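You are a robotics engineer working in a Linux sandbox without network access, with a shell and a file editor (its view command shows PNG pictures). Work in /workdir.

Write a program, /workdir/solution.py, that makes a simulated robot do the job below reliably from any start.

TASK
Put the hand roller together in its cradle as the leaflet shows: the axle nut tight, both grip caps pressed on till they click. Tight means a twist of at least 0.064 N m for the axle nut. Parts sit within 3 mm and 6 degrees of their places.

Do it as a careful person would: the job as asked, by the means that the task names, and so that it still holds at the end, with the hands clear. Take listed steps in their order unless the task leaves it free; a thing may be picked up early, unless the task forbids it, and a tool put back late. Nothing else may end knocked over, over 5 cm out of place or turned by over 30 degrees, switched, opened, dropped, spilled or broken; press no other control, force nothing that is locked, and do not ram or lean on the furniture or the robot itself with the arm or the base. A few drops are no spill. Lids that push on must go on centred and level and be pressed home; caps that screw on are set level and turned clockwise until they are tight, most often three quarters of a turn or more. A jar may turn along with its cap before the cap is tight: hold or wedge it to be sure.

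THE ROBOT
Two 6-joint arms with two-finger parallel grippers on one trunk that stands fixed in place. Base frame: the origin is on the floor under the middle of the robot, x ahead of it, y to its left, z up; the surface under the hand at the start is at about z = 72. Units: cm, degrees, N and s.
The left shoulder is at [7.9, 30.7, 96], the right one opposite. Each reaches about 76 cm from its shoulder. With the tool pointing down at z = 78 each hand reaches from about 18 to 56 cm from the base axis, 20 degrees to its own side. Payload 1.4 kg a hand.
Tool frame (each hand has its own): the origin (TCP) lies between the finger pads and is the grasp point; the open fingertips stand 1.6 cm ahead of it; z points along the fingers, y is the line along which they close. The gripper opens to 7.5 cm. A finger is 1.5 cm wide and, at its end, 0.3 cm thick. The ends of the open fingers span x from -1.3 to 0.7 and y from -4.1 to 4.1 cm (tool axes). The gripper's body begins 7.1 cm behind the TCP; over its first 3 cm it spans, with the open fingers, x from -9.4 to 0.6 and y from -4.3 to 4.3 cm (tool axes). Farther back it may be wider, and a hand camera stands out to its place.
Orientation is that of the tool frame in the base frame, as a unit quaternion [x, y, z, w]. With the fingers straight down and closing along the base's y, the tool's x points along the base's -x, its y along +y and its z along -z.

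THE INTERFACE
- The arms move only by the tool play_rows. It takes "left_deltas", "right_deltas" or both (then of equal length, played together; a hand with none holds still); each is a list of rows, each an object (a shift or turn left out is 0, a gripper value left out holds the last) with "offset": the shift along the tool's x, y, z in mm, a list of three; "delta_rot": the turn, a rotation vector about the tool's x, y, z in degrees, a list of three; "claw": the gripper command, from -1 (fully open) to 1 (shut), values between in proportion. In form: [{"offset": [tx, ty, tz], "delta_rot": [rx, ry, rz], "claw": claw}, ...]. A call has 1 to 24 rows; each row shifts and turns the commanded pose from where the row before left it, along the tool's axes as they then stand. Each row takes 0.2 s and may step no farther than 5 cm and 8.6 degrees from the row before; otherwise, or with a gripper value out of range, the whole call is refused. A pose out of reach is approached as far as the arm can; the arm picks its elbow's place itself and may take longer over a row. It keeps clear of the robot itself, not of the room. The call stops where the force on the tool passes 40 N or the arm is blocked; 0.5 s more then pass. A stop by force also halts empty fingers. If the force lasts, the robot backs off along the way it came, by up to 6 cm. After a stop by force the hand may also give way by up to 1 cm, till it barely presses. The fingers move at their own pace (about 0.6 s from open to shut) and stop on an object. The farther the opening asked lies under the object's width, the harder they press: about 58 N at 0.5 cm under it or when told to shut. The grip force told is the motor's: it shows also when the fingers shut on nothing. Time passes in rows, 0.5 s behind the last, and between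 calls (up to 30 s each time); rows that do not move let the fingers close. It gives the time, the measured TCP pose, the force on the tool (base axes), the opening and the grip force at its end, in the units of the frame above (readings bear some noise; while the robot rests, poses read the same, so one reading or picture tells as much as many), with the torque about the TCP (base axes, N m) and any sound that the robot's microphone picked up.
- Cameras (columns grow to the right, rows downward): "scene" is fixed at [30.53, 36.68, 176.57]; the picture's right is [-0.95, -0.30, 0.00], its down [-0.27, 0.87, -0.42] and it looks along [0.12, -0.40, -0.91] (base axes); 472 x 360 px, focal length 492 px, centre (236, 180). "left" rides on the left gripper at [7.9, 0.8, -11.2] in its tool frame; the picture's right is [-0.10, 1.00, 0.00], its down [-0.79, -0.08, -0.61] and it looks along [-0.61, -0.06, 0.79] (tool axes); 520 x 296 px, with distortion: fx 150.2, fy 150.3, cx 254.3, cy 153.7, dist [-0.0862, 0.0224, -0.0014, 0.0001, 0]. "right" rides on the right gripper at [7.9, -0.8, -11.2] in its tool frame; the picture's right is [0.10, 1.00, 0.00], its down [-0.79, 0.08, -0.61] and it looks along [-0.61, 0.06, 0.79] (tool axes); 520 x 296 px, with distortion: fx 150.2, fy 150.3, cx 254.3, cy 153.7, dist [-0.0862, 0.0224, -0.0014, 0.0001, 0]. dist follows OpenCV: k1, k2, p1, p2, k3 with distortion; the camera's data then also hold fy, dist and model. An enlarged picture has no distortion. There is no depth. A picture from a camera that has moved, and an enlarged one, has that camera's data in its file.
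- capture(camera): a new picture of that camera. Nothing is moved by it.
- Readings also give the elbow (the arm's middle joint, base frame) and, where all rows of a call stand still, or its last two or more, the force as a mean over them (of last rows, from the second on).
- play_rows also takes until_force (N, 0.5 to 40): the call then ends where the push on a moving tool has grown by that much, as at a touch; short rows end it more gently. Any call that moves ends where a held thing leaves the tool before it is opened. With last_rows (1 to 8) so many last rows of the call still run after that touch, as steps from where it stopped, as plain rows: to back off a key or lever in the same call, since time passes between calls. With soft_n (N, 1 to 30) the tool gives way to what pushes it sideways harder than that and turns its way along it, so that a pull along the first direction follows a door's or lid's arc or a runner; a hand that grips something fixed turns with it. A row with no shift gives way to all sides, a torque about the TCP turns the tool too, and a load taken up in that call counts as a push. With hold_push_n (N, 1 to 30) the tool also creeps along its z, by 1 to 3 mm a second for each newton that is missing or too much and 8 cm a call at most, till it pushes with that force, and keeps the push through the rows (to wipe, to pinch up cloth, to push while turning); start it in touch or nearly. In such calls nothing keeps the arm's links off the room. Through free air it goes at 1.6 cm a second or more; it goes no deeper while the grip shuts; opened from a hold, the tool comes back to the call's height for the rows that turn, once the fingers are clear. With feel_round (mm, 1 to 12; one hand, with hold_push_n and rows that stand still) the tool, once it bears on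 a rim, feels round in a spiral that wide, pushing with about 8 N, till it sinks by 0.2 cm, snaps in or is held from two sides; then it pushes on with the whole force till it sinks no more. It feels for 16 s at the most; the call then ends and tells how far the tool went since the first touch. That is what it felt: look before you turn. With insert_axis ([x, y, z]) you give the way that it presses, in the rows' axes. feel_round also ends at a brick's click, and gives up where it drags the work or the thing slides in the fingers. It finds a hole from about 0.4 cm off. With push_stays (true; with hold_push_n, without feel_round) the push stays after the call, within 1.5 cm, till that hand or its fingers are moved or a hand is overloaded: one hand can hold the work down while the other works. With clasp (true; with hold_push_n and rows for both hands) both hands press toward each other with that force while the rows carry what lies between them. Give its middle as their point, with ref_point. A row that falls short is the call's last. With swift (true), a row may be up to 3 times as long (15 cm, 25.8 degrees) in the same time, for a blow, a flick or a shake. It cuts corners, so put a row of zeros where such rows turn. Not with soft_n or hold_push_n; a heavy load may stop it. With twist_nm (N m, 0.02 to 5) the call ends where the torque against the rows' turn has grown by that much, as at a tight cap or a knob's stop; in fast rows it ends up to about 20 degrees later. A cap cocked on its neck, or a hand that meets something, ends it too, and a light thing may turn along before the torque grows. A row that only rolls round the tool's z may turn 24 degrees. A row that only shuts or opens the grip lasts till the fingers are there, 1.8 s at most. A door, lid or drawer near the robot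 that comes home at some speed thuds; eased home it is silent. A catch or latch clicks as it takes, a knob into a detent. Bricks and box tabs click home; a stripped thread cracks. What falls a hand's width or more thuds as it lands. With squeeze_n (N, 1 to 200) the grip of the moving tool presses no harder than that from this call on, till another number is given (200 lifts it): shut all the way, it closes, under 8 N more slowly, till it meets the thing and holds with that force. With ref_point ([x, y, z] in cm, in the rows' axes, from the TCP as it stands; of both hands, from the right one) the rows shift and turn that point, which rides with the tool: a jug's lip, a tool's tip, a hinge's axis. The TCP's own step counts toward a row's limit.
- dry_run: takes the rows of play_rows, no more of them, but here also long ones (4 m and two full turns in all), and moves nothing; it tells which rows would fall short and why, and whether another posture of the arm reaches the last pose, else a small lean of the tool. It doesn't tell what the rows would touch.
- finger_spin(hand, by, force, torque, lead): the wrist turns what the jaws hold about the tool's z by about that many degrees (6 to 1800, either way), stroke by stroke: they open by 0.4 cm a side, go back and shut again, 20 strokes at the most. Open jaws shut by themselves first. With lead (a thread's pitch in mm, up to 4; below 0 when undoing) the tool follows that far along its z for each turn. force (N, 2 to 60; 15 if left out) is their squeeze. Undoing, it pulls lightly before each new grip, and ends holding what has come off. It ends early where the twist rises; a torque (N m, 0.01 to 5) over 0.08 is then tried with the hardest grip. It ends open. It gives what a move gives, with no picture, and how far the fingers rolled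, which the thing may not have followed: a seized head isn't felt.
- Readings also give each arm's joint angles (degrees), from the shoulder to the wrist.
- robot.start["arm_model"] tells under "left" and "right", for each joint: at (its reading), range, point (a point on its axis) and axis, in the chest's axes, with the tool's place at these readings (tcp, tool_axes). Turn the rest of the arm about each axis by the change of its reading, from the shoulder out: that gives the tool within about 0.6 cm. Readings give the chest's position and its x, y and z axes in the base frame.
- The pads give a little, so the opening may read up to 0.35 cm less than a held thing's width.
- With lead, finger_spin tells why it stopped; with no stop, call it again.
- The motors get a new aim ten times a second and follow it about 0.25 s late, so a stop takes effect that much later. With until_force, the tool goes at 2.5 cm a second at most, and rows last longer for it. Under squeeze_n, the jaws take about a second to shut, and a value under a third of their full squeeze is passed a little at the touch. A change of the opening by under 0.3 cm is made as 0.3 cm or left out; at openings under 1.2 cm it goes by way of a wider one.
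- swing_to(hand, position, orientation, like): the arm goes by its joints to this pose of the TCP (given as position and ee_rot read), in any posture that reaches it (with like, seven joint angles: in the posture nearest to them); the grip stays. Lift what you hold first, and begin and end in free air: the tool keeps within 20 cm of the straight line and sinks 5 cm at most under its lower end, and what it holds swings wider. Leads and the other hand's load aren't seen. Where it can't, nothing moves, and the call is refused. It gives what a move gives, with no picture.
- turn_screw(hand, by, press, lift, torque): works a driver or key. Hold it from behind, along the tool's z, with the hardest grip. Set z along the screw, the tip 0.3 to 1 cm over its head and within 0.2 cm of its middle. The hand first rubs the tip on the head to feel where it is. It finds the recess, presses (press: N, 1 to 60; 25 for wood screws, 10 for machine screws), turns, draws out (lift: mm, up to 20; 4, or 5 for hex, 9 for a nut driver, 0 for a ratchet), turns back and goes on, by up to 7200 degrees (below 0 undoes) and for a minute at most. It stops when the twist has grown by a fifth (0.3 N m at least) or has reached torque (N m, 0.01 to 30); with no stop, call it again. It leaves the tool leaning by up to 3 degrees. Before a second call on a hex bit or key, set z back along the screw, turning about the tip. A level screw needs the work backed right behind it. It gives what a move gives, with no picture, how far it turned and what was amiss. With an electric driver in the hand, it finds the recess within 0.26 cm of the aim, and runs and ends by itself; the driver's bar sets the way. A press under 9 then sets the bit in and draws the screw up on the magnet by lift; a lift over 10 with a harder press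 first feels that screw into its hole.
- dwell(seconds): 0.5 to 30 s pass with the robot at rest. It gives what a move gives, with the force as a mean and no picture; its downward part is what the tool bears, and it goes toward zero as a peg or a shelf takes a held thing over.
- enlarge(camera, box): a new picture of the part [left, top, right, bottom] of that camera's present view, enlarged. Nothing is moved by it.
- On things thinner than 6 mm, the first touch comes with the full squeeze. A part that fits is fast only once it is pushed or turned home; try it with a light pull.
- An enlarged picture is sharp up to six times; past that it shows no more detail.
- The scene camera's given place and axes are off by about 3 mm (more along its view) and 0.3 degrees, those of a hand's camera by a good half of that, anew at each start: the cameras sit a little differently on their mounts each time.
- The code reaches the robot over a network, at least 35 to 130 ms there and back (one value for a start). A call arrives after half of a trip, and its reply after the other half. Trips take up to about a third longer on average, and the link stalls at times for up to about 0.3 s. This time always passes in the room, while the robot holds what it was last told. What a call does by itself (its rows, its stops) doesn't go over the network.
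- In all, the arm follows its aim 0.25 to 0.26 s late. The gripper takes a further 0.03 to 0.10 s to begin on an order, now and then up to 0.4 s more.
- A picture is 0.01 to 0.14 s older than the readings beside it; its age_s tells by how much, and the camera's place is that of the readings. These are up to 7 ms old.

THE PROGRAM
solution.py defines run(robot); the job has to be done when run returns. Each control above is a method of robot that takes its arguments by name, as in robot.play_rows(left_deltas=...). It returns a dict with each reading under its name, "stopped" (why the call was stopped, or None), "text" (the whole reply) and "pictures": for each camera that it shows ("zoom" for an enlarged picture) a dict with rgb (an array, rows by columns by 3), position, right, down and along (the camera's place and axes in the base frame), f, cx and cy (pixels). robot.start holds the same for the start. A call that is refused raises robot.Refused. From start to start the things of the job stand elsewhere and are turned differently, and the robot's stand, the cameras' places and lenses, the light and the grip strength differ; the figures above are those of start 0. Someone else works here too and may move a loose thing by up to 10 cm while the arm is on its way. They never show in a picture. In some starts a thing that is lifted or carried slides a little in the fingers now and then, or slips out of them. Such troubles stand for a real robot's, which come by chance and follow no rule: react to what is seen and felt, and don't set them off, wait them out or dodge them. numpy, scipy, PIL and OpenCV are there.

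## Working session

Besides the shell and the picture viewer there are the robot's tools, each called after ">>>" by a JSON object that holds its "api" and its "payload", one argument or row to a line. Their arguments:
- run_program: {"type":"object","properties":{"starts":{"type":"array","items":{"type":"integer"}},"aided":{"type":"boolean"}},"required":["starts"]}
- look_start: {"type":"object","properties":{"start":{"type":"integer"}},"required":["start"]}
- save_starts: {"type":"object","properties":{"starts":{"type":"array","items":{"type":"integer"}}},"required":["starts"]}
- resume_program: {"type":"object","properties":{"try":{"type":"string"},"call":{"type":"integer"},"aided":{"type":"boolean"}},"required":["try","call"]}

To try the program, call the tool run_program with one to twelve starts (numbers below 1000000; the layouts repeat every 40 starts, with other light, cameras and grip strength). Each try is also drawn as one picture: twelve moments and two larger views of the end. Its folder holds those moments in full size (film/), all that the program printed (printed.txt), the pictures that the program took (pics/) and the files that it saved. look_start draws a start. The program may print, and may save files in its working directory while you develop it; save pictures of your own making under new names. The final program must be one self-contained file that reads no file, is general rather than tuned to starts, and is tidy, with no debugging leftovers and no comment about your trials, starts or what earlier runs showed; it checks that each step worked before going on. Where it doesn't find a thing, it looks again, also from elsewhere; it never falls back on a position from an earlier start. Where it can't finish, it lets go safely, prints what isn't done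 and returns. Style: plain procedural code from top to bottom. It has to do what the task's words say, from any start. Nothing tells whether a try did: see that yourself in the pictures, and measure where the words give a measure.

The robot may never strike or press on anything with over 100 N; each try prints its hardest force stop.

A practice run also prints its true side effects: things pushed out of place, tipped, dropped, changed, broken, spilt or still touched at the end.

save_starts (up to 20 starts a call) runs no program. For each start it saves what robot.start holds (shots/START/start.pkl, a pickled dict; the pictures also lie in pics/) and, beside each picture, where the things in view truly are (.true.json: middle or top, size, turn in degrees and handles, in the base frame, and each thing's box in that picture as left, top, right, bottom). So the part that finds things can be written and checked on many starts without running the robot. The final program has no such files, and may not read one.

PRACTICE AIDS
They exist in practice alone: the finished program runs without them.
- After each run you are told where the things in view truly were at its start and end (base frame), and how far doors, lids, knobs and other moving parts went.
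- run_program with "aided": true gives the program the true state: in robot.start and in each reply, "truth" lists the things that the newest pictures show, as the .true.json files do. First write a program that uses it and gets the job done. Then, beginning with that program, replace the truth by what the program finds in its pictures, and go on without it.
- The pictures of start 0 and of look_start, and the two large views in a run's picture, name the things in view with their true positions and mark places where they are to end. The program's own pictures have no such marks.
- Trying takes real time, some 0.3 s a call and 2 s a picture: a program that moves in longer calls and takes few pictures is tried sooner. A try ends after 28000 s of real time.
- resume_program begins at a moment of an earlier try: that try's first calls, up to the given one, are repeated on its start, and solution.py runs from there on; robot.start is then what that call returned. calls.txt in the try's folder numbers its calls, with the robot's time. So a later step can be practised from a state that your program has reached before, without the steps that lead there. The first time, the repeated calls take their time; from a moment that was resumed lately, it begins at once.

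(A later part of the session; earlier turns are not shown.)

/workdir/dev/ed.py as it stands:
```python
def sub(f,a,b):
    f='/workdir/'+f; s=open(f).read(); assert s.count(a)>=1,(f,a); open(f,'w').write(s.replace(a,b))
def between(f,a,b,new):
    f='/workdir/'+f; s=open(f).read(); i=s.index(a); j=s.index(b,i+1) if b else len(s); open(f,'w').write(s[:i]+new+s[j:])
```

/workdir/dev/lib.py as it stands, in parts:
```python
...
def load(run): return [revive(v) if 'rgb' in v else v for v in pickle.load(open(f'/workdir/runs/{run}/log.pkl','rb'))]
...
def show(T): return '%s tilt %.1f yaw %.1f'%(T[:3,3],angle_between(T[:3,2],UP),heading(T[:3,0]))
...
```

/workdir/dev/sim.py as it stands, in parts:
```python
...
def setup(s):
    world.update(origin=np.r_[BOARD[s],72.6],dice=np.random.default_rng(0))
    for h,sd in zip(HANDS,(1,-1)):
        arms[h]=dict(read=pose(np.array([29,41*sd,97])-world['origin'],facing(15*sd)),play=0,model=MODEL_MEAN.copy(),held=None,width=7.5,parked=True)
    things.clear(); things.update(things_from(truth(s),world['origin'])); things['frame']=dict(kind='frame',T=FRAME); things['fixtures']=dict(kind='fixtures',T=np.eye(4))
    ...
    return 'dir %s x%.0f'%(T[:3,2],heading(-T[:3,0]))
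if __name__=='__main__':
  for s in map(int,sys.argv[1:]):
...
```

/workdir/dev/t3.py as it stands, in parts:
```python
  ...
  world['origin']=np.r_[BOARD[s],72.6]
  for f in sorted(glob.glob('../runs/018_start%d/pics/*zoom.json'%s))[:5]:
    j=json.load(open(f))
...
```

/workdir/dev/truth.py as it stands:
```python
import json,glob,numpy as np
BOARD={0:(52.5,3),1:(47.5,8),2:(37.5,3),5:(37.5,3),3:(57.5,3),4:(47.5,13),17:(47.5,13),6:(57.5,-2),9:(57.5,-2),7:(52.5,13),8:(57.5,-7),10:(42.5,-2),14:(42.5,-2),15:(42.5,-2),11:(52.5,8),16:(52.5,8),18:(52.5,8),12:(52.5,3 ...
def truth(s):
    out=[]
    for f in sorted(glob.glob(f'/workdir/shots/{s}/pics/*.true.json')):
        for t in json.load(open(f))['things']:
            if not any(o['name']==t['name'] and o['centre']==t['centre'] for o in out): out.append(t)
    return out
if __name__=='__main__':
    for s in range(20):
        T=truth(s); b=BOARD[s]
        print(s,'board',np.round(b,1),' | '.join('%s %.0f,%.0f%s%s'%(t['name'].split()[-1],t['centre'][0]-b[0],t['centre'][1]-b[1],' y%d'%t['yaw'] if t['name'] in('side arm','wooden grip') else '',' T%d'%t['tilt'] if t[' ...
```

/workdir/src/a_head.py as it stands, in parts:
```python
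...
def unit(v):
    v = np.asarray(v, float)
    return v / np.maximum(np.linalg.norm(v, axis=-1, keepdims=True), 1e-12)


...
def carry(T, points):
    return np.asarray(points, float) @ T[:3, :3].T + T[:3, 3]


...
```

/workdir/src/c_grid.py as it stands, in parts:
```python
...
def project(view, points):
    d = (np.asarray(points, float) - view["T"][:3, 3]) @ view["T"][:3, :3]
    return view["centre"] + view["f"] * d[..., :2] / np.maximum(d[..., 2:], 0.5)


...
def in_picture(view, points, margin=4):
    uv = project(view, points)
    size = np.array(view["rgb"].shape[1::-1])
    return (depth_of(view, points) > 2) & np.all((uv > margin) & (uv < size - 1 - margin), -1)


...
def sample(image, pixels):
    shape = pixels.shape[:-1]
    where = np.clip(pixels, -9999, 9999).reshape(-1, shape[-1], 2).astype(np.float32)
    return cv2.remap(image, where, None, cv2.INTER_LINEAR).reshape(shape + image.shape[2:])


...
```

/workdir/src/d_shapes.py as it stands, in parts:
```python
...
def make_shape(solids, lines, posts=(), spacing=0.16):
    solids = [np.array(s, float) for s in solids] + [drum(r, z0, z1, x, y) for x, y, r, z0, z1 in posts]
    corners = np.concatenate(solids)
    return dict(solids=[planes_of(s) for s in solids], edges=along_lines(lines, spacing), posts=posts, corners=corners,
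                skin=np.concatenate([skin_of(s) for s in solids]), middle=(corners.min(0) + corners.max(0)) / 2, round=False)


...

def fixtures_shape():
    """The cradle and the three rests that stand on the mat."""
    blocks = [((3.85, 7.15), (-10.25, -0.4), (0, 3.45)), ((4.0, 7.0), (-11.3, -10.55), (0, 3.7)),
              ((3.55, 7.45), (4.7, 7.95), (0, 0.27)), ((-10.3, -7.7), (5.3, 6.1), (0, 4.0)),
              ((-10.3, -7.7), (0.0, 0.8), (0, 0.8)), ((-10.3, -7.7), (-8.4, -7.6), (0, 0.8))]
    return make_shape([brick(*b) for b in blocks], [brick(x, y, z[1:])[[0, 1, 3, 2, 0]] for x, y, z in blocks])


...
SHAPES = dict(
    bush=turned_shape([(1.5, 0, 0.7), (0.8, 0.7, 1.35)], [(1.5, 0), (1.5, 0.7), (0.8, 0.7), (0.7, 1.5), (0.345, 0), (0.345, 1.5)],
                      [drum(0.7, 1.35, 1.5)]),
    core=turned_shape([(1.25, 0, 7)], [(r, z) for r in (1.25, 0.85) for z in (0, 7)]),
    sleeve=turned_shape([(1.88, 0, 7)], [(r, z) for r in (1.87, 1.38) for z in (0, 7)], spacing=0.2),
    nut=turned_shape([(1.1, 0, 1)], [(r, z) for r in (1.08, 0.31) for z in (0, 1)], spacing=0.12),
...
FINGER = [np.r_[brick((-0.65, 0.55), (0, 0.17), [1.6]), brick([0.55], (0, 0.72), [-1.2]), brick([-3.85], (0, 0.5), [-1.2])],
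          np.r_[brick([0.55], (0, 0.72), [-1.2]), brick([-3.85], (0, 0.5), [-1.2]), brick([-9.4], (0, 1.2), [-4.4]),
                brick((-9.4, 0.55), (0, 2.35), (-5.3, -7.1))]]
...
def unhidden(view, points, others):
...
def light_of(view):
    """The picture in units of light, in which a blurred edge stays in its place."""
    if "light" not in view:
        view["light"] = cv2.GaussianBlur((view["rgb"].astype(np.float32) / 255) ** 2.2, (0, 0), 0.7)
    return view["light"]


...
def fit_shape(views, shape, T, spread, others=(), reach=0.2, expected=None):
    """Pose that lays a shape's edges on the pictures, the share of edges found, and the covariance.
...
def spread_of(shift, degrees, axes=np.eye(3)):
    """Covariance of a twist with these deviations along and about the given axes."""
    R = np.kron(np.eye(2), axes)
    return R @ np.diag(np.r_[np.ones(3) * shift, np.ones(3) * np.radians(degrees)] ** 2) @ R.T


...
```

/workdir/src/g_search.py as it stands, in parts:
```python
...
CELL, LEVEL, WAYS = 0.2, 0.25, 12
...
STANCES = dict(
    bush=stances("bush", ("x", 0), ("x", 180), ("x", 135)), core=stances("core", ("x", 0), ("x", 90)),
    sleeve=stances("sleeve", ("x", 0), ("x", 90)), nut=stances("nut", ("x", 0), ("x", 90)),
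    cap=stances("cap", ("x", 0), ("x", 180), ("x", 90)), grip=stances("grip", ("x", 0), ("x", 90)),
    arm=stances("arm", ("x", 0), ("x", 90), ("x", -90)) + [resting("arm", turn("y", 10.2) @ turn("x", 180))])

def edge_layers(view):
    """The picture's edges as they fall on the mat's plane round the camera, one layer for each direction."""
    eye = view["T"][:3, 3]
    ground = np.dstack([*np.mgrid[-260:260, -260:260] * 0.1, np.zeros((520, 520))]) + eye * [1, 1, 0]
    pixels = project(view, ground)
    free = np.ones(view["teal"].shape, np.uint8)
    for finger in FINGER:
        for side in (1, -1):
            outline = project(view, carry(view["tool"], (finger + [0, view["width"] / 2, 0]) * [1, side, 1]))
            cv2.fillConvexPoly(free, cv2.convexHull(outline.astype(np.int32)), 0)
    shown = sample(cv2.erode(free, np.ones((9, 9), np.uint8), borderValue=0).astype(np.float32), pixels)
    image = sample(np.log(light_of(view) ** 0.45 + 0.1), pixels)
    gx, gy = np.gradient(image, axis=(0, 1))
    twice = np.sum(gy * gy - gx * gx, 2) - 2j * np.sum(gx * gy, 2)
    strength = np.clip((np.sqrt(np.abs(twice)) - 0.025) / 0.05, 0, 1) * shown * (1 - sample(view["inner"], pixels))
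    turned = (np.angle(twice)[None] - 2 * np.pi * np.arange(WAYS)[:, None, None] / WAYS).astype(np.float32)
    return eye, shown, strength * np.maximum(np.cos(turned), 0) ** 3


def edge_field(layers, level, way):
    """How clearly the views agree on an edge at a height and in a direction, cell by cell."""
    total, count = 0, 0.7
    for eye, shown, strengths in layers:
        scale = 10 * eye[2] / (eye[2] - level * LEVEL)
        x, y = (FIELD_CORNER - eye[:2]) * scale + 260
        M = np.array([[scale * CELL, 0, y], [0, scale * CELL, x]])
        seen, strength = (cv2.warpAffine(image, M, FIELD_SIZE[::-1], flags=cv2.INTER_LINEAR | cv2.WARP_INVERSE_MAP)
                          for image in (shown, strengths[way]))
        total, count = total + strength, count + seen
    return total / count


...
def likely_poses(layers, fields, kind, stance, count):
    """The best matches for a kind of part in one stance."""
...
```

```bash
cd /workdir; python3 - <<'E'
import sys; sys.path.insert(0,'dev')
from ed import *
between('src/g_search.py','def edge_layers','def edge_field','''def edge_layers(view, known):
    """The picture's unexplained edges as they fall on the mat's plane round the camera, a layer for each direction."""
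    eye = view["T"][:3, 3]
    pixels = project(view, np.dstack([*np.mgrid[-260:260, -260:260] * 0.1, np.zeros((520, 520))]) + eye * [1, 1, 0])
    fingers = [(finger + [0, view["width"] / 2, 0]) * [1, side, 1] for finger in FINGER for side in (1, -1)]
    solids = [carry(view["tool"], finger) for finger in fingers] + [carry(T, s) for kind, T in known for s in SHAPES[kind]["pieces"]]
    free = np.ones(view["teal"].shape, np.uint8)
    for solid in solids:
        cv2.fillConvexPoly(free, cv2.convexHull(project(view, solid).astype(np.int32)), 0)
    shown = sample(cv2.erode(free, np.ones((7, 7), np.uint8), borderValue=0).astype(np.float32), pixels)
    gx, gy = np.gradient(sample(np.log(light_of(view) ** 0.45 + 0.1), pixels), axis=(0, 1))
    twice = np.sum(gy * gy - gx * gx, 2) - 2j * np.sum(gx * gy, 2)
    strength = np.clip((np.sqrt(np.abs(twice)) - 0.02) / 0.045, 0, 1) * shown * (1 - sample(view["inner"], pixels))
    lengthwise = np.maximum(-np.cos(np.angle(twice)), 0) ** 2
    long_lines = np.clip(3 * (strength * lengthwise).sum(1) / (shown.sum(1) + 100) - 0.6, 0, 1)
    strength *= 1 - cv2.dilate(long_lines[:, None], np.ones((3, 1), np.uint8)) * lengthwise
    turned = (np.angle(twice)[None] - 2 * np.pi * np.arange(WAYS)[:, None, None] / WAYS).astype(np.float32)
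    return eye, shown, strength * np.maximum(np.cos(turned), 0) ** 3


''')
sub('src/d_shapes.py','posts=posts, corners=corners,\n','posts=posts, corners=corners, pieces=solids,\n')
E
cat >> src/g_search.py <<'E'


def tint_of(views, kind, T, known):
    """The colour of a part's upper side against the mat's: brightness, redness and yellowness, as logarithms."""
    shape, colours = SHAPES[kind], []
    points = carry(T, shape["skin"] + 0.15 * unit(shape["middle"] - shape["skin"]))
    for view in views:
        seen = unhidden(view, points, known)
        if seen.sum() > 10 and view["inner"].sum() > 2000:
            mat = np.median(view["rgb"][view["inner"] > 0], 0)
            colours.append(np.log((sample(view["rgb"], project(view, points[seen])[None])[0] + 10.0) / (mat + 10)))
    red, green, blue = np.concatenate(colours).T if colours else np.zeros((3, 1))
    return np.median([green, red - green, green - blue], 1)


def weigh_up(views, kind, T, known):
    """A rough match fitted to the pictures: its pose and the share of its edges that they show."""
    views = [view for view in views if in_picture(view, carry(T, SHAPES[kind]["corners"])).mean() > 0.3]
    T, share, _ = fit_shape(views, SHAPES[kind], T, spread_of(0.4, 8), known, 0.45)
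    return fit_shape(views, SHAPES[kind], T, spread_of(0.3, 8), known, 0.25)[:2]
E
cd dev; cat > t_det.py <<'E'
from sim import *
def survey(s):
    L=load('018_start%d'%s); return [v for v in L if v['tag']=='survey' and v['fixed'] and not (s==8 and v['hand']=='right')]
if __name__=='__main__':
  for s in map(int,sys.argv[1:]):
    V=survey(s); setup(s); tr={k:(t['kind'],carry(t['T'],SHAPES[t['kind']]['middle'])) for k,t in things.items()}
    known=[(things[k]['kind'],things[k]['T']) for k in('frame','fixtures')]
    t=time.time(); layers=[edge_layers(v,known) for v in V]; fields={}
    print('start',s,len(V),'%.1f'%(time.time()-t))
    for kind in STANCES:
        for n,st in enumerate(STANCES[kind]):
            t=time.time(); c=likely_poses(layers,fields,kind,st,3)
            def tag(sc,T):
                T,share=weigh_up(V,kind,T,known)
                m=carry(T,SHAPES[kind]['middle']); d,k=min((np.linalg.norm(m-p),k) for k,(kk,p) in tr.items())
                return '%.2f %.2f %s%s %s|'%(sc,share,'*%.1f '%d if tr[k][0]==kind and d<1 else '', k.split()[-1] if d<3 else '%.0f,%.0f'%tuple(m[:2]),np.round(tint_of(V,kind,T,known),1))
            print('  ',kind,n,' '.join(tag(sc,T) for sc,T in c),'%.1fs'%(time.time()-t))
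E
python3 t_det.py 11 17 > /tmp/o1 & python3 t_det.py 6 4 > /tmp/o2; wait; cat /tmp/o1 /tmp/o2 | sed 's/  */ /g; s/\[ /[/g; s/ \]/]/g'
```

```text
start 11 12 2.3
 bush 0 0.47 0.79 *0.0 bush [0.4 0.4 0.]| 0.27 0.38 nut [-0.5 0.6 0.6]| 0.25 0.18 -8,31 [-1.3 0.9 -0.1]| 1.8s
 bush 1 0.51 0.77 *0.8 bush [0.3 0.4 0.]| 0.48 0.86 *0.1 bush [0.4 0.4 -0.1]| 0.27 0.31 -8,31 [-1.3 0.9 -0.1]| 0.9s
 bush 2 0.52 0.77 *0.8 bush [0.3 0.4 0.]| 0.47 0.62 *0.2 bush [0.4 0.4 -0.1]| 0.29 0.47 -7,-29 [-0.5 0.8 0.3]| 2.9s
 core 0 0.64 0.85 *0.0 core [-0.2 0.4 0.]| 0.45 0.32 sleeve [-1.3 1. -0.1]| 0.18 0.13 1,27 [0.2 0. -0.]| 0.8s
 core 1 0.32 0.34 grip [-0.5 0.8 0.3]| 0.27 0.56 grip [-0.5 0.8 0.3]| 0.23 0.48 -6,35 [0. 0. -0.]| 0.5s
 sleeve 0 0.66 0.98 *0.0 sleeve [-1. 1. -0.1]| 0.19 0.19 core [-0.2 0.1 -0.]| 0.14 0.17 -20,-11 [-0.1 0.7 0.3]| 0.3s
 sleeve 1 0.26 0.27 grip [-0.6 0.8 0.2]| 0.23 0.27 grip [-0.5 0.8 0.2]| 0.22 0.23 arm [-0.5 0.6 0.3]| 2.3s
 nut 0 0.56 0.95 *0.1 nut [-0.5 0.7 0.8]| 0.34 0.44 bush [0.3 0.4 0.]| 0.21 0.29 -13,6 [-0.3 0.1 0.]| 0.6s
 nut 1 0.34 0.47 arm [-0.2 0.7 0.3]| 0.33 0.42 arm [-0.3 0.7 0.3]| 0.32 0.34 14,-39 [-0.2 0.7 0.4]| 1.0s
 cap 0 0.34 0.95 -1,-21 [-0.7 0.4 -0.]| 0.33 0.97 4,-34 [-0.8 0.4 -0.]| 0.30 0.56 nut [-0.5 0.7 0.8]| 0.4s
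 cap 1 0.32 0.65 bush [0.4 0.4 0.]| 0.26 0.85 4,-34 [-0.8 0.4 -0.]| 0.25 0.50 nut [-0.5 0.7 0.7]| 0.7s
 cap 2 0.40 0.61 arm [-0.2 0.6 0.2]| 0.39 0.62 bush [0.2 0.4 0.]| 0.34 0.44 -3,38 [0.1 0. 0.]| 1.0s
 grip 0 0.55 0.98 *0.0 grip [-0.6 0.8 0.3]| 0.25 0.42 arm [-0.4 0.6 0.2]| 0.22 0.22 -17,-3 [-0.1 0.5 0.1]| 0.5s
 grip 1 0.37 0.42 arm [-0.4 0.6 0.2]| 0.35 0.45 *0.3 grip [-0.6 0.8 0.3]| 0.35 0.50 -19,-1 [-0.4 0.6 0.3]| 0.5s
 arm 0 0.28 0.42 -19,1 [-0.3 0.6 0.3]| 0.28 0.39 arm [-0.3 0.6 0.3]| 0.24 0.31 -14,-28 [-0.6 0.7 0.3]| 3.9s
 arm 1 0.43 0.53 -20,1 [-0.4 0.6 0.2]| 0.40 0.47 -17,-6 [0. 0.5 0.]| 0.31 0.40 -10,-41 [-0.3 0.7 0.3]| 2.7s
 arm 2 0.56 0.85 *0.1 arm [-0.1 0.5 0.]| 0.42 0.51 -17,0 [-0.2 0.5 0.]| 0.35 0.58 -20,-13 [-0.6 0.5 0.1]| 4.5s
 arm 3 0.28 0.34 -19,-1 [-0.3 0.6 0.3]| 0.26 0.38 arm [-0.3 0.7 0.3]| 0.25 0.36 arm [-0.3 0.6 0.3]| 6.5s
start 17 12 2.0
 bush 0 0.36 0.62 *0.1 bush [0.3 0.4 0.]| 0.29 0.40 nut [-0.2 0.6 0.6]| 0.21 0.33 *0.1 bush [0.5 0.4 -0.]| 3.0s
 bush 1 0.50 0.91 *0.1 bush [0.6 0.4 -0.1]| 0.39 0.68 *0.8 bush [0.3 0.4 0.]| 0.29 0.53 nut [-0.2 0.6 0.6]| 2.1s
 bush 2 0.45 0.91 *0.0 bush [0.6 0.4 -0.1]| 0.36 0.54 *0.3 bush [0.3 0.4 0.]| 0.35 0.37 -4,-29 [-0.5 0.8 0.3]| 2.9s
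 core 0 0.57 0.87 *0.0 core [-0.3 0.2 0.]| 0.37 0.27 sleeve [-1.2 1.2 -0.1]| 0.23 0.28 bush [0.1 0.4 0.]| 1.1s
 core 1 0.41 0.33 grip [-0.4 0.8 0.3]| 0.40 0.37 grip [-0.4 0.8 0.3]| 0.33 0.38 grip [-0.4 0.8 0.3]| 1.7s
 sleeve 0 0.60 0.98 *0.0 sleeve [-1. 1.1 -0.1]| 0.17 0.30 core [-0.3 0.1 0.]| 0.14 0.14 bush [-0. 0.4 0.]| 0.9s
 sleeve 1 0.36 0.30 grip [-0.5 0.8 0.3]| 0.34 0.26 grip [-0.4 0.8 0.3]| 0.20 0.14 -6,-27 [-0.3 0.1 0.]| 4.1s
 nut 0 0.61 0.91 *0.1 nut [-0.1 0.6 0.7]| 0.31 0.52 -6,21 [-0.2 0.4 0.]| 0.29 0.53 bush [0.3 0.4 0.]| 0.9s
 nut 1 0.34 0.30 bush [-0.4 0.7 0.3]| 0.33 0.41 -4,-21 [-0.4 0.8 0.3]| 0.32 0.29 bush [-0.4 0.7 0.4]| 1.8s
 cap 0 0.42 0.87 *0.0 cap [-1. 0.4 -0.]| 0.35 0.65 *0.2 cap [-0.8 0.5 -0.]| 0.29 0.58 nut [-0.3 0.7 0.7]| 0.9s
 cap 1 0.34 0.76 *0.2 cap [-0.9 0.4 -0.]| 0.32 0.61 *0.4 cap [-0.8 0.5 -0.]| 0.25 0.53 nut [-0.1 0.7 0.7]| 0.6s
 cap 2 0.47 0.65 *0.2 cap [-0.8 0.5 -0.]| 0.41 0.45 bush [-0.4 0.7 0.4]| 0.36 0.38 bush [-0.1 0.6 0.3]| 1.1s
 grip 0 0.62 1.00 *0.0 grip [-0.4 0.8 0.3]| 0.23 0.38 -6,26 [0. 0.1 0.]| 0.22 0.17 grip [-0.2 0. -0.]| 2.3s
 grip 1 0.39 0.48 *0.3 grip [-0.4 0.8 0.3]| 0.36 0.49 arm [0. 0.4 0.]| 0.34 0.39 grip [-0.2 0. -0.]| 2.2s
 arm 0 0.49 0.96 *0.0 arm [0.1 0.4 -0.]| 0.37 0.54 -6,23 [0. 0.3 0.]| 0.36 0.52 -6,25 [0. 0.4 0.]| 7.4s
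 arm 1 0.40 0.34 -4,-28 [-0.4 0.2 0.]| 0.39 0.34 grip [-0.4 0.4 0.1]| 0.38 0.28 -6,-20 [-0.2 0.1 0.]| 4.0s
 arm 2 0.39 0.38 grip [-0.3 0.4 0.1]| 0.35 0.39 -7,-28 [-0.4 0.2 0.]| 0.33 0.44 2,-41 [-0.3 0.7 0.4]| 5.0s
 arm 3 0.29 0.46 arm [0.1 0.4 -0.]| 0.27 0.45 -5,31 [0.1 0.4 0.]| 0.25 0.44 -5,33 [0.1 0.4 0.]| 3.4s
start 6 12 2.0
 bush 0 0.44 0.77 *0.1 bush [0.3 0.4 -0.1]| 0.29 0.41 nut [-0.3 0.6 0.6]| 0.22 0.25 -12,28 [-1.3 0.9 -0.]| 1.7s
 bush 1 0.51 0.73 *0.6 bush [0.3 0.4 -0.1]| 0.47 0.92 *0.0 bush [0.3 0.4 -0.1]| 0.29 0.35 nut [-0.3 0.5 0.6]| 0.7s
 bush 2 0.49 0.85 *0.8 bush [0.3 0.4 -0.1]| 0.48 0.71 *0.2 bush [0.3 0.4 -0.1]| 0.29 0.24 -9,29 [-0.7 1. -0.1]| 1.9s
 core 0 0.65 0.91 *0.0 core [-0.2 0.2 0.]| 0.44 0.25 sleeve [-1.4 1.1 -0.1]| 0.19 0.26 bush [0. 0. -0.]| 0.9s
 core 1 0.30 0.45 grip [-0.3 0.8 0.2]| 0.27 0.39 arm [-0.4 0.4 -0.]| 0.25 0.26 grip [-0.4 0.7 0.2]| 0.6s
 sleeve 0 0.67 0.98 *0.0 sleeve [-1.2 1. -0.1]| 0.17 0.33 core [-0.1 0. 0.]| 0.12 0.17 sleeve [-0.5 0. -0.]| 0.3s
 sleeve 1 0.26 0.21 grip [-0.4 0.7 0.2]| 0.25 0.46 grip [-0.4 0.7 0.2]| 0.25 0.51 -20,-13 [-0.5 0.7 0.2]| 1.6s
 nut 0 0.68 0.95 *0.0 nut [-0.3 0.6 0.7]| 0.30 0.46 bush [0.3 0.4 -0.1]| 0.25 0.43 -14,6 [-0.1 0.4 0.]| 0.3s
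 nut 1 0.32 0.40 sleeve [-0.9 1.1 -0.1]| 0.29 0.53 -3,-38 [-0.2 0. 0.]| 0.29 0.52 -5,-38 [-0.1 0. 0.]| 0.9s
 cap 0 0.41 0.96 -9,-18 [-0.7 0.4 -0.]| 0.31 0.53 nut [-0.3 0.7 0.7]| 0.29 0.98 2,4 [-1. 0.4 -0.]| 0.6s
 cap 1 0.31 0.58 bush [0.3 0.4 -0.1]| 0.30 0.89 -9,-18 [-0.7 0.4 -0.]| 0.27 0.88 2,4 [-1.1 0.3 -0.]| 0.5s
 cap 2 0.37 0.71 bush [0.1 0.4 0.]| 0.34 0.44 -16,-17 [-0.3 0.8 0.2]| 0.33 0.59 -19,-12 [-0.2 0.8 0.2]| 0.6s
 grip 0 0.41 0.79 *0.2 grip [-0.3 0.8 0.2]| 0.32 0.47 grip [-0.3 0.7 0.2]| 0.21 0.39 grip [-0.5 0.7 0.3]| 0.7s
 grip 1 0.28 0.41 grip [-0.3 0.8 0.2]| 0.28 0.45 *0.6 grip [-0.3 0.8 0.2]| 0.27 0.45 grip [-0.5 0.7 0.3]| 0.9s
 arm 0 0.37 0.89 *0.0 arm [-0.1 0.4 0.]| 0.30 0.51 -14,5 [-0.1 0.4 0.]| 0.24 0.40 -15,7 [-0.1 0.5 0.]| 5.0s
 arm 1 0.32 0.44 -10,-41 [-0.3 0.7 0.4]| 0.32 0.44 -11,-41 [-0.3 0.7 0.4]| 0.31 0.40 -4,-41 [-0.3 0.7 0.4]| 3.2s
 arm 2 0.32 0.28 -11,41 [0. 0.6 0.4]| 0.32 0.27 -10,41 [0. 0.6 0.3]| 0.31 0.28 -8,41 [0. 0.6 0.3]| 3.9s
 arm 3 0.24 0.42 arm [-0.2 0.3 0.]| 0.20 0.39 -8,-38 [-0.1 0. 0.]| 0.20 0.34 -0,-38 [-0.2 0. 0.]| 5.4s
start 4 12 3.0
 bush 0 0.45 0.83 *0.0 bush [0.4 0.4 0.]| 0.24 0.38 nut [-0.4 0.5 0.5]| 0.23 0.54 *0.8 bush [0.5 0.4 -0.]| 3.3s
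 bush 1 0.53 0.89 *0.0 bush [0.5 0.4 -0.]| 0.48 0.77 *0.8 bush [0.4 0.4 0.]| 0.24 0.38 -1,-28 [-0.5 0.8 0.2]| 2.4s
 bush 2 0.46 0.61 *0.7 bush [0.4 0.4 0.]| 0.45 0.90 *0.0 bush [0.5 0.4 -0.]| 0.31 0.45 5,-33 [-0.5 0.8 0.3]| 4.7s
 core 0 0.60 0.88 *0.0 core [-0.1 0. 0.]| 0.44 0.20 sleeve [-1.4 1.1 -0.1]| 0.30 0.24 bush [-0.1 0.1 0.]| 1.7s
 core 1 0.36 0.34 grip [-0.4 0.8 0.3]| 0.34 0.38 grip [-0.5 0.8 0.3]| 0.23 0.29 -5,6 [-0.2 0.4 -0.]| 1.6s
 sleeve 0 0.64 0.97 *0.0 sleeve [-1.2 1.1 -0.1]| 0.18 0.20 core [-0. 0. -0.]| 0.13 0.22 0,8 [-0.1 0. -0.]| 1.1s
 sleeve 1 0.26 0.31 grip [-0.4 0.8 0.2]| 0.24 0.21 grip [-0.5 0.8 0.2]| 0.19 0.19 1,-27 [-0.2 0.1 0.]| 4.3s
 nut 0 0.58 0.90 *0.0 nut [-0.2 0.6 0.6]| 0.37 0.37 -2,8 [-0.1 0.4 -0.]| 0.31 0.46 bush [0.3 0.4 0.]| 0.9s
 nut 1 0.32 0.46 -4,-39 [-0.3 0.1 0.]| 0.31 0.40 -2,-28 [-0.5 0.7 0.2]| 0.31 0.40 -1,-39 [-0.2 0.1 0.]| 2.2s
 cap 0 0.43 0.93 *0.0 cap [-0.7 0.4 -0.]| 0.34 0.94 *0.0 cap [-0.8 0.4 -0.]| 0.29 0.53 nut [-0.6 0.6 0.7]| 0.8s
 cap 1 0.36 0.84 *0.2 cap [-0.7 0.4 -0.]| 0.33 0.86 *0.2 cap [-0.8 0.4 -0.]| 0.31 0.68 bush [0.3 0.4 0.]| 0.7s
 cap 2 0.38 0.64 bush [0.2 0.5 0.]| 0.36 0.51 -3,-38 [-0.2 0. 0.]| 0.33 0.47 arm [0.3 0.4 -0.]| 0.8s
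 grip 0 0.63 1.00 *0.0 grip [-0.5 0.8 0.3]| 0.23 0.24 -6,5 [-0.2 0.4 -0.]| 0.22 0.30 grip [-0.4 0. 0.]| 1.4s
 grip 1 0.39 0.49 *0.2 grip [-0.5 0.8 0.3]| 0.34 0.37 -6,4 [-0.2 0.4 -0.]| 0.31 0.33 grip [-0.5 0.1 0.]| 1.8s
 arm 0 0.41 0.86 *0.0 arm [-0. 0.4 -0.]| 0.34 0.56 -4,6 [-0.1 0.4 -0.]| 0.26 0.22 4,-38 [-0.2 0. 0.]| 5.7s
 arm 1 0.33 0.56 -10,-40 [-0.4 0.7 0.4]| 0.33 0.61 -5,-41 [-0.4 0.7 0.4]| 0.33 0.50 -4,-41 [-0.4 0.7 0.4]| 5.6s
 arm 2 0.34 0.47 3,-41 [-0.3 0.7 0.4]| 0.33 0.47 1,-41 [-0.3 0.7 0.4]| 0.33 0.53 -2,-41 [-0.3 0.7 0.4]| 4.6s
 arm 3 0.28 0.34 arm [-0.2 0.4 -0.]| 0.27 0.32 -3,7 [-0.1 0.4 -0.]| 0.25 0.29 -5,5 [-0.1 0.4 -0.]| 6.2s
```

```bash
cd /workdir/dev; (python3 sim.py 0 1 3 4 6 7 8 9 > /tmp/o1 &  python3 sim.py 10 11 12 13 14 15 16 17 18 19 > /tmp/o2; wait); cat /tmp/o1 /tmp/o2 | sed 's/  */ /g; s/\[ /[/g; s/ \]/]/g; s/dir //g' | awk '/^start/ || /None/ || !/\[-?0\. -?0\. -1\.\] x-?[0-9]*.\)$/'
```

```text
start 0 (52.5, 3)
 lower bush [53.5 6.] 0.2s ('left', 4.7, '[0.47 0.18 -0.87] x21', '[0.47 -0.17 -0.87] x-20')
 core [40.7 21.5] 0.4s ('left', 4.5, '[0.59 -0.16 -0.79] x-15', '[0.57 -0.21 -0.79] x-20')
 sleeve [47.7 -2.5] 0.3s ('left', 4.5, '[0.49 -0.36 -0.79] x-36', '[0.57 -0.21 -0.79] x-20')
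 upper bush [56. 27.] 0.3s ('left', 4.7, '[0.5 0. -0.87] x0', '[0.43 -0.25 -0.87] x-30')
 grip [50.3 -21.5] 0.1s ('right', 1.4, '[0.23 -0.45 -0.87] x117', '[-0. 0.5 -0.87] x-90')
 arm [42. 16.56] 0.1s ('left', 0.6, '[-0.32 -0.63 -0.71] x-117', '[0. -0.71 -0.71] x-90')
 nut [40.7 -32.5] 0.4s ('right', 3.0, '[0.7 -0.06 -0.71] x-5', '[0.54 0.45 -0.71] x40')
 near cap [40.9 -14.3] 0.3s ('left', 4.5, '[0.4 -0.46 -0.79] x-49', '[0.53 -0.3 -0.79] x-30')
 far cap [48.6 -29.5] 0.2s ('right', 4.7, '[0.5 -0.02 -0.87] x-2', '[0.43 0.25 -0.87] x30')
start 1 (47.5, 8)
 lower bush [51.7 24.2] 0.3s ('left', 5.1, '[-0.06 -0.12 -0.99] x64', '[-0. -0.13 -0.99] x90')
 core [32.5 14.5] 0.3s ('left', 5.0, '[-0.23 0.11 -0.97] x-26', '[0.17 0.2 -0.97] x-130')
 sleeve [44. 13.7] 0.3s ('left', 5.0, '[-0.04 0.26 -0.97] x-81', '[0.17 0.2 -0.97] x-130')
 upper bush [51. 32.] 0.2s ('left', 5.1, '[-0.07 -0.11 -0.99] x60', '[-0. -0.13 -0.99] x90')
 grip [42.4 -18.8] 0.2s ('right', 4.3, '[-0.11 0.7 -0.71] x99', '[0. 0.71 -0.71] x90')
 arm [29.44 4.17] 0.1s ('left', 4.7, '[0.12 -0.49 -0.87] x-76', '[0. -0.5 -0.87] x-90')
 nut [45.3 -28.3] 0.3s ('right', 3.6, '[0.71 -0. -0.71] x-0', '[0.45 0.54 -0.71] x50')
 near cap [43.5 1.1] 0.2s ('left', 4.8, '[0.23 0.31 -0.92] x-127', '[0.29 0.25 -0.92] x-140')
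 far cap [45.2 7.2] 0.5s ('left', 4.7, '[0.44 -0.24 -0.87] x-29', '[0.47 -0.17 -0.87] x-20')
start 3 (57.5, 3)
 lower bush [51.4 35.] 0.2s ('left', 4.3, '[0.7 0.11 -0.71] x9', '[0.66 -0.24 -0.71] x-20')
 core [54.2 22.2] 0.2s ('left', 4.3, '[0.7 -0.1 -0.71] x-8', '[0.66 -0.24 -0.71] x-20')
 sleeve [54.8 -1.3] 0.2s ('left', 4.3, '[0.62 -0.34 -0.71] x-29', '[0.66 -0.24 -0.71] x-20')
 upper bush [61. 27.] 0.2s ('left', 4.3, '[0.71 0. -0.71] x0', '[0.66 -0.24 -0.71] x-20')
 grip [52.6 -32.4] 0.1s None
 arm [42.34 0.52] 0.0s None
 nut [46.5 -10.2] 0.2s ('left', 4.3, '[0.54 -0.45 -0.71] x-40', '[0.66 -0.24 -0.71] x-20')
start 4 (47.5, 13)
 core [49.3 45.1] 0.2s ('left', 5.0, '[-0.14 0.22 -0.97] x-58', '[0.13 0.22 -0.97] x-120')
 sleeve [45.5 28.8] 0.3s ('left', 5.0, '[-0.18 -0.19 -0.97] x46', '[0.13 0.22 -0.97] x-120')
 grip [49.2 -17.4] 0.1s ('left', 3.9, '[0.6 -0.37 -0.71] x-32', '[0. -0.71 -0.71] x-90')
 nut [49.4 18.5] 1.5s ('left', 5.0, '[0.2 0.17 -0.97] x-139', '[-0. -0.26 -0.97] x90')
 near cap [48.8 3.1] 0.2s ('left', 5.1, '[0.1 0.08 -0.99] x-141', '[0.08 0.1 -0.99] x-130')
 far cap [34.1 -9.5] 0.5s ('left', 4.8, '[0.24 -0.3 -0.92] x-52', '[0.36 -0.13 -0.92] x-20')
start 6 (57.5, -2)
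 lower bush [52.3 29.6] 0.1s ('left', 4.3, '[0.47 -0.53 -0.71] x-48', '[0.66 -0.24 -0.71] x-20')
 core [43.7 16.3] 0.4s ('left', 4.2, '[0.75 -0.25 -0.61] x-18', '[0.75 -0.27 -0.61] x-20')
 sleeve [45.9 25.6] 0.3s ('left', 4.2, '[0.79 -0.07 -0.61] x-5', '[0.75 -0.27 -0.61] x-20')
 upper bush [61. 22.] 0.1s ('left', 4.3, '[0.7 -0.12 -0.71] x-10', '[0.66 -0.24 -0.71] x-20')
 grip [40.3 -16.5] 0.2s ('right', -5.8, '[0.28 0.43 -0.86] x-72', '[0.35 0.38 -0.86] x-81')
 arm [53.64 -6.34] 0.0s None
 nut [51.6 -14.2] 0.2s ('left', 4.3, '[0.49 -0.51 -0.71] x-46', '[0.66 -0.24 -0.71] x-20')
start 7 (52.5, 13)
 lower bush [44.4 35.2] 0.2s ('left', 4.8, '[0.38 -0.06 -0.92] x-9', '[0.38 -0.07 -0.92] x-10')
 core [39.2 37.4] 0.3s ('left', 4.7, '[0.48 0.14 -0.87] x16', '[0.49 -0.09 -0.87] x-10')
 sleeve [48.5 10.7] 0.3s ('left', 4.7, '[0.46 -0.19 -0.87] x-22', '[0.49 -0.09 -0.87] x-10')
 upper bush [56. 37.] 0.3s ('left', 4.8, '[0.38 0.07 -0.92] x10', '[0.38 -0.07 -0.92] x-10')
 grip [37.6 -0.8] 0.2s ('left', 1.6, '[0.6 0.37 -0.71] x32', '[0. -0.71 -0.71] x-90')
 arm [36.17 19.33] 0.0s ('left', 2.1, '[0.7 0.1 -0.71] x8', '[0. -0.71 -0.71] x-90')
 nut [51.4 -8.7] 0.3s ('left', 4.5, '[0.44 -0.42 -0.79] x-44', '[0.6 0.11 -0.79] x10')
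 near cap [54.9 13.6] 1.2s ('left', 4.3, '[0.7 0.06 -0.71] x5', '[0.66 -0.24 -0.71] x-20')
 far cap [39.3 -7.8] 0.6s ('left', 4.5, '[0.38 -0.47 -0.79] x-51', '[0.57 -0.21 -0.79] x-20')
start 8 (57.5, -7)
 lower bush [59.6 -21.6] 0.4s ('right', 4.1, '[0.59 0.39 -0.71] x33', '[0.61 0.35 -0.71] x30')
 core [55.2 27.2] 0.4s ('left', 4.2, '[0.79 0.01 -0.61] x1', '[0.69 -0.4 -0.61] x-30')
 sleeve [55.9 11.3] 0.4s ('left', 4.2, '[0.73 -0.31 -0.61] x-23', '[0.69 -0.4 -0.61] x-30')
 grip [45.1 -21.9] 0.1s None
 arm [42.6 -8.53] 0.1s ('right', -8.0, '[-0.08 0.37 -0.93] x13', '[0.37 -0. -0.93] x-90')
 nut [40.4 8.2] 0.3s ('right', 4.1, '[0.69 0.13 -0.71] x11', '[0.61 0.35 -0.71] x30')
 near cap [49.2 -38.9] 0.2s ('right', 4.5, '[0.59 -0.16 -0.79] x-15', '[0.57 0.21 -0.79] x20')
 far cap [54.1 -17.5] 0.3s ('right', 4.5, '[0.59 0.16 -0.79] x15', '[0.6 0.11 -0.79] x10')
start 9 (57.5, -2)
 lower bush [43.1 13.8] 0.2s ('left', 4.3, '[0.51 -0.49 -0.71] x-44', '[0.61 -0.35 -0.71] x-30')
 core [43.9 8.6] 0.3s ('left', 4.2, '[0.71 -0.36 -0.61] x-27', '[0.75 -0.27 -0.61] x-20')
 sleeve [44.8 -1.1] 0.3s ('left', 4.2, '[0.63 -0.48 -0.61] x-37', '[0.75 -0.27 -0.61] x-20')
 upper bush [61. 22.] 0.2s ('left', 4.3, '[0.7 -0.12 -0.71] x-10', '[0.66 -0.24 -0.71] x-20')
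 grip [58.7 -35.7] 0.0s None
 arm [55.83 4.04] 0.1s ('left', -7.6, '[0.01 -0.76 -0.66] x-131', '[0.26 -0.71 -0.66] x-111')
 nut [50.2 -37.] 0.2s ('right', 1.7, '[0.69 -0.16 -0.71] x-13', '[0.61 0.35 -0.71] x30')
 near cap [43. -29.] 0.4s ('right', 4.3, '[0.7 0.06 -0.71] x5', '[0.66 0.24 -0.71] x20')
 far cap [46.5 -24.7] 0.2s ('right', 4.5, '[0.6 0.08 -0.79] x8', '[0.57 0.21 -0.79] x20')
start 10 (42.5, -2)
 lower bush [26.9 -12.7] 0.2s ('left', 5.1, '[0.05 0.12 -0.99] x-114', '[0.1 0.08 -0.99] x-140')
 core [26.1 16.7] 0.4s ('left', 5.0, '[-0.21 0.16 -0.97] x-37', '[-0.04 -0.25 -0.97] x80')
 sleeve [35.5 -7.3] 0.3s ('left', 5.0, '[0.19 0.17 -0.97] x-138', '[-0.04 -0.25 -0.97] x80')
 upper bush [46. 22.] 0.3s ('left', 5.1, '[-0.13 0.02 -0.99] x-10', '[0.1 0.08 -0.99] x-140')
 grip [42. -7.1] 0.2s ('right', 5.1, '[0.04 0.12 -0.99] x73', '[0. 0.13 -0.99] x90')
 arm [38.14 1.22] 0.1s ('right', -6.3, '[0.21 -0.23 -0.95] x97', '[-0.17 0.26 -0.95] x-93')
 nut [35.3 -35.1] 0.4s ('right', 4.7, '[0.5 -0.04 -0.87] x-5', '[0.25 0.43 -0.87] x60')
start 11 (52.5, 8)
 lower bush [49.3 15.9] 0.3s ('left', 4.7, '[0.47 -0.17 -0.87] x-20', '[0.47 -0.17 -0.87] x-20')
 core [38.6 14.5] 0.3s ('left', 4.7, '[0.45 -0.21 -0.87] x-25', '[0.47 -0.17 -0.87] x-20')
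 sleeve [44.6 38.9] 0.4s ('left', 4.7, '[0.5 0.07 -0.87] x8', '[0.47 -0.17 -0.87] x-20')
 upper bush [56. 32.] 0.3s ('left', 4.7, '[0.5 0. -0.87] x0', '[0.47 -0.17 -0.87] x-20')
 grip [41.4 -20.2] 0.1s ('left', 0.7, '[0.7 -0.1 -0.71] x-8', '[-0. -0.71 -0.71] x-90')
 arm [30.57 -4.87] 0.0s None
 nut [54.4 -21.3] 0.1s None
start 12 (52.5, 3)
 lower bush [51.3 26.] 0.3s ('left', 4.7, '[0.48 -0.15 -0.87] x-17', '[0.47 -0.17 -0.87] x-20')
 core [45.5 31.3] 0.2s ('left', 4.5, '[0.61 0. -0.79] x-0', '[0.57 -0.21 -0.79] x-20')
 sleeve [38. 6.2] 0.3s ('left', 4.5, '[0.52 -0.32 -0.79] x-32', '[0.57 -0.21 -0.79] x-20')
 upper bush [56. 27.] 0.2s ('left', 4.7, '[0.5 0. -0.87] x0', '[0.43 -0.25 -0.87] x-30')
 grip [40.5 -16.5] 0.2s ('right', 1.4, '[0.03 0.5 -0.87] x-94', '[-0. 0.5 -0.87] x-90')
 arm [38.4 0.72] 0.1s ('left', 1.4, '[0.68 -0.19 -0.71] x-16', '[0. -0.71 -0.71] x-90')
 nut [45.3 5.] 0.3s ('left', 4.7, '[0.43 0.26 -0.87] x31', '[0.38 -0.32 -0.87] x-40')
 near cap [48.4 -14.7] 0.2s ('left', 4.5, '[0.42 -0.45 -0.79] x-47', '[0.53 -0.3 -0.79] x-30')
 far cap [35.2 -18.9] 0.2s ('right', 4.7, '[0.48 0.15 -0.87] x17', '[0.43 0.25 -0.87] x30')
start 13 (47.5, -7)
 lower bush [30.4 -13.7] 0.1s ('left', 1.7, '[0.25 0.06 -0.97] x-166', '[-0. -0.26 -0.97] x90')
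 core [47.6 4.6] 0.3s ('right', 4.6, '[0.39 0.31 -0.87] x38', '[0.43 0.25 -0.87] x30')
 sleeve [49.1 25.7] 0.3s ('left', 4.5, '[0.6 -0.08 -0.79] x-8', '[0.53 -0.3 -0.79] x-30')
 upper bush [51. 17.] 0.4s ('left', 4.7, '[0.47 -0.17 -0.87] x-20', '[0.43 -0.25 -0.87] x-30')
 grip [47.4 -19.4] 0.2s ('right', 4.8, '[0.16 0.35 -0.92] x66', '[0. 0.38 -0.92] x90')
 arm [37.76 -22.68] 0.1s ('right', 3.8, '[-0.09 -0.49 -0.87] x80', '[-0. 0.5 -0.87] x-90')
 nut [47.4 -9.4] 0.4s ('left', 4.7, '[0.15 -0.48 -0.87] x-72', '[0.38 -0.32 -0.87] x-40')
 near cap [51.3 3.3] 0.5s ('left', 4.5, '[0.23 -0.56 -0.79] x-68', '[0.47 -0.39 -0.79] x-40')
start 14 (42.5, -2)
 lower bush [45.6 9.8] 0.2s ('left', 5.1, '[-0.1 -0.08 -0.99] x39', '[0.1 0.08 -0.99] x-140')
 core [27.6 -4.6] 0.3s ('left', 5.0, '[-0.26 0.04 -0.97] x-9', '[-0.04 -0.25 -0.97] x80')
 sleeve [34.4 11.3] 0.3s ('left', 5.0, '[-0.22 0.13 -0.97] x-31', '[-0.04 -0.25 -0.97] x80')
 upper bush [46. 22.] 0.2s ('left', 5.1, '[-0.13 0.02 -0.99] x-10', '[0.1 0.08 -0.99] x-140')
 grip [28.7 -16.4] 0.2s ('right', 4.4, '[0.13 -0.02 -0.99] x-7', '[0. 0.13 -0.99] x90')
 arm [33.5 5.] 0.1s ('left', 4.8, '[0. -0.38 -0.92] x-90', '[0. -0.38 -0.92] x-90')
 nut [43.3 -11.8] 0.4s ('left', 4.7, '[0.5 -0.03 -0.87] x-4', '[0.38 -0.32 -0.87] x-40')
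 near cap [23.9 -26.9] 0.1s None
start 15 (42.5, -2)
 lower bush [39.8 -14.8] 0.3s ('left', 4.7, '[0.26 -0.43 -0.87] x-59', '[0.43 -0.25 -0.87] x-30')
 core [26.6 -6.6] 0.2s ('left', 5.0, '[-0.26 -0.01 -0.97] x3', '[-0.04 -0.25 -0.97] x80')
 sleeve [45.7 32.3] 0.3s ('left', 5.0, '[-0.16 -0.2 -0.97] x52', '[-0.04 -0.25 -0.97] x80')
 upper bush [46. 22.] 0.2s ('left', 5.1, '[-0.13 0.02 -0.99] x-10', '[0.1 0.08 -0.99] x-140')
 grip [46. -26.] 0.2s ('right', 5.1, '[0.02 -0.13 -0.99] x-82', '[0. 0.13 -0.99] x90')
 arm [39.13 17.5] 0.1s ('left', 4.8, '[-0.01 -0.38 -0.92] x-91', '[0. -0.38 -0.92] x-90')
 nut [41.3 -34.3] 0.3s ('right', 4.7, '[0.5 -0.03 -0.87] x-4', '[0.25 0.43 -0.87] x60')
start 16 (52.5, 8)
 lower bush [45.9 36.3] 0.3s ('left', 4.7, '[0.5 0.05 -0.87] x6', '[0.47 -0.17 -0.87] x-20')
 core [51.1 2.1] 0.3s ('left', 4.7, '[0.4 -0.29 -0.87] x-36', '[0.47 -0.17 -0.87] x-20')
 sleeve [39.4 27.5] 0.3s ('left', 4.7, '[0.5 -0.01 -0.87] x-1', '[0.47 -0.17 -0.87] x-20')
 upper bush [56. 32.] 0.2s ('left', 4.7, '[0.5 0. -0.87] x0', '[0.47 -0.17 -0.87] x-20')
 grip [52.5 -16.9] 0.1s None
 arm [50.56 21.98] 0.1s ('left', 2.0, '[0.12 -0.7 -0.71] x-80', '[0. -0.71 -0.71] x-90')
 nut [37.5 6.8] 0.4s ('left', 4.7, '[0.38 -0.33 -0.87] x-41', '[0.49 -0.09 -0.87] x-10')
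 near cap [39.7 -22.6] 0.3s ('left', 4.3, '[0.33 -0.62 -0.71] x-62', '[0.66 -0.24 -0.71] x-20')
start 17 (47.5, 13)
 lower bush [30.5 26.5] 0.6s ('left', 4.9, '[0.13 -0. -0.99] x-0', '[0. 0.13 -0.99] x90')
 core [34.4 19.7] 0.7s ('left', 5.0, '[-0.24 0.1 -0.97] x-23', '[0.13 0.22 -0.97] x-120')
 sleeve [46.3 2.6] 0.5s ('left', 5.0, '[-0.11 -0.23 -0.97] x65', '[0.13 0.22 -0.97] x-120')
 grip [43.9 -11.4] 0.2s ('left', 4.6, '[-0.01 -0.5 -0.87] x-91', '[0. -0.5 -0.87] x-90')
 nut [32.5 -14.1] 0.3s ('left', 5.1, '[-0.08 -0.1 -0.99] x50', '[-0. -0.13 -0.99] x90')
 near cap [36.8 -21.6] 0.6s ('left', 4.5, '[0.27 -0.55 -0.79] x-64', '[0.57 -0.21 -0.79] x-20')
 far cap [30.8 9.36] 0.0s None
start 18 (52.5, 8)
 lower bush [36.8 0.4] 0.3s ('left', 4.7, '[0.37 -0.34 -0.87] x-43', '[0.47 -0.17 -0.87] x-20')
 core [50.1 36.5] 0.3s ('left', 4.7, '[0.5 0.05 -0.87] x6', '[0.47 -0.17 -0.87] x-20')
 sleeve [40.9 39.5] 0.3s ('left', 4.7, '[0.47 0.16 -0.87] x19', '[0.47 -0.17 -0.87] x-20')
 upper bush [56. 32.] 0.2s ('left', 4.7, '[0.5 0. -0.87] x0', '[0.47 -0.17 -0.87] x-20')
 grip [46.3 -27.1] 0.1s ('right', -6.9, '[-0.3 -0.07 -0.95] x50', '[0.17 0.26 -0.95] x-87')
 arm [49.9 9.14] 0.1s ('left', -4.4, '[-0.09 -0.19 -0.98] x-62', '[0.17 0.13 -0.98] x91')
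 nut [38.1 -12.7] 0.3s ('left', 4.7, '[0.27 -0.42 -0.87] x-57', '[0.49 -0.09 -0.87] x-10')
 near cap [38.6 5.9] 0.3s ('left', 4.7, '[0.41 -0.28 -0.87] x-34', '[0.49 -0.09 -0.87] x-10')
start 19 (52.5, 3)
 lower bush [36.1 -2.5] 0.3s ('left', 4.7, '[0.33 -0.38 -0.87] x-49', '[0.47 -0.17 -0.87] x-20')
 core [46.2 34.] 0.2s ('left', 4.5, '[0.61 0.03 -0.79] x3', '[0.57 -0.21 -0.79] x-20')
 sleeve [39.7 14.3] 0.3s ('left', 4.5, '[0.56 -0.23 -0.79] x-22', '[0.57 -0.21 -0.79] x-20')
 upper bush [56. 27.] 0.2s ('left', 4.7, '[0.5 0. -0.87] x0', '[0.43 -0.25 -0.87] x-30')
 grip [39.7 -15.6] 0.2s ('right', 1.4, '[-0.29 0.41 -0.87] x-55', '[-0. 0.5 -0.87] x-90')
 arm [50.6 18.09] 0.1s ('left', 1.4, '[0.04 -0.71 -0.71] x-87', '[0. -0.71 -0.71] x-90')
 nut [49.1 4.1] 0.4s ('left', 4.7, '[0.43 -0.25 -0.87] x-30', '[0.38 -0.32 -0.87] x-40')
 near cap [50.4 -5.] 0.3s ('left', 4.5, '[0.48 -0.37 -0.79] x-38', '[0.53 -0.3 -0.79] x-30')
 far cap [36.7 2.5] 0.3s ('right', 4.7, '[0.35 0.35 -0.87] x45', '[0.43 0.25 -0.87] x30')
```

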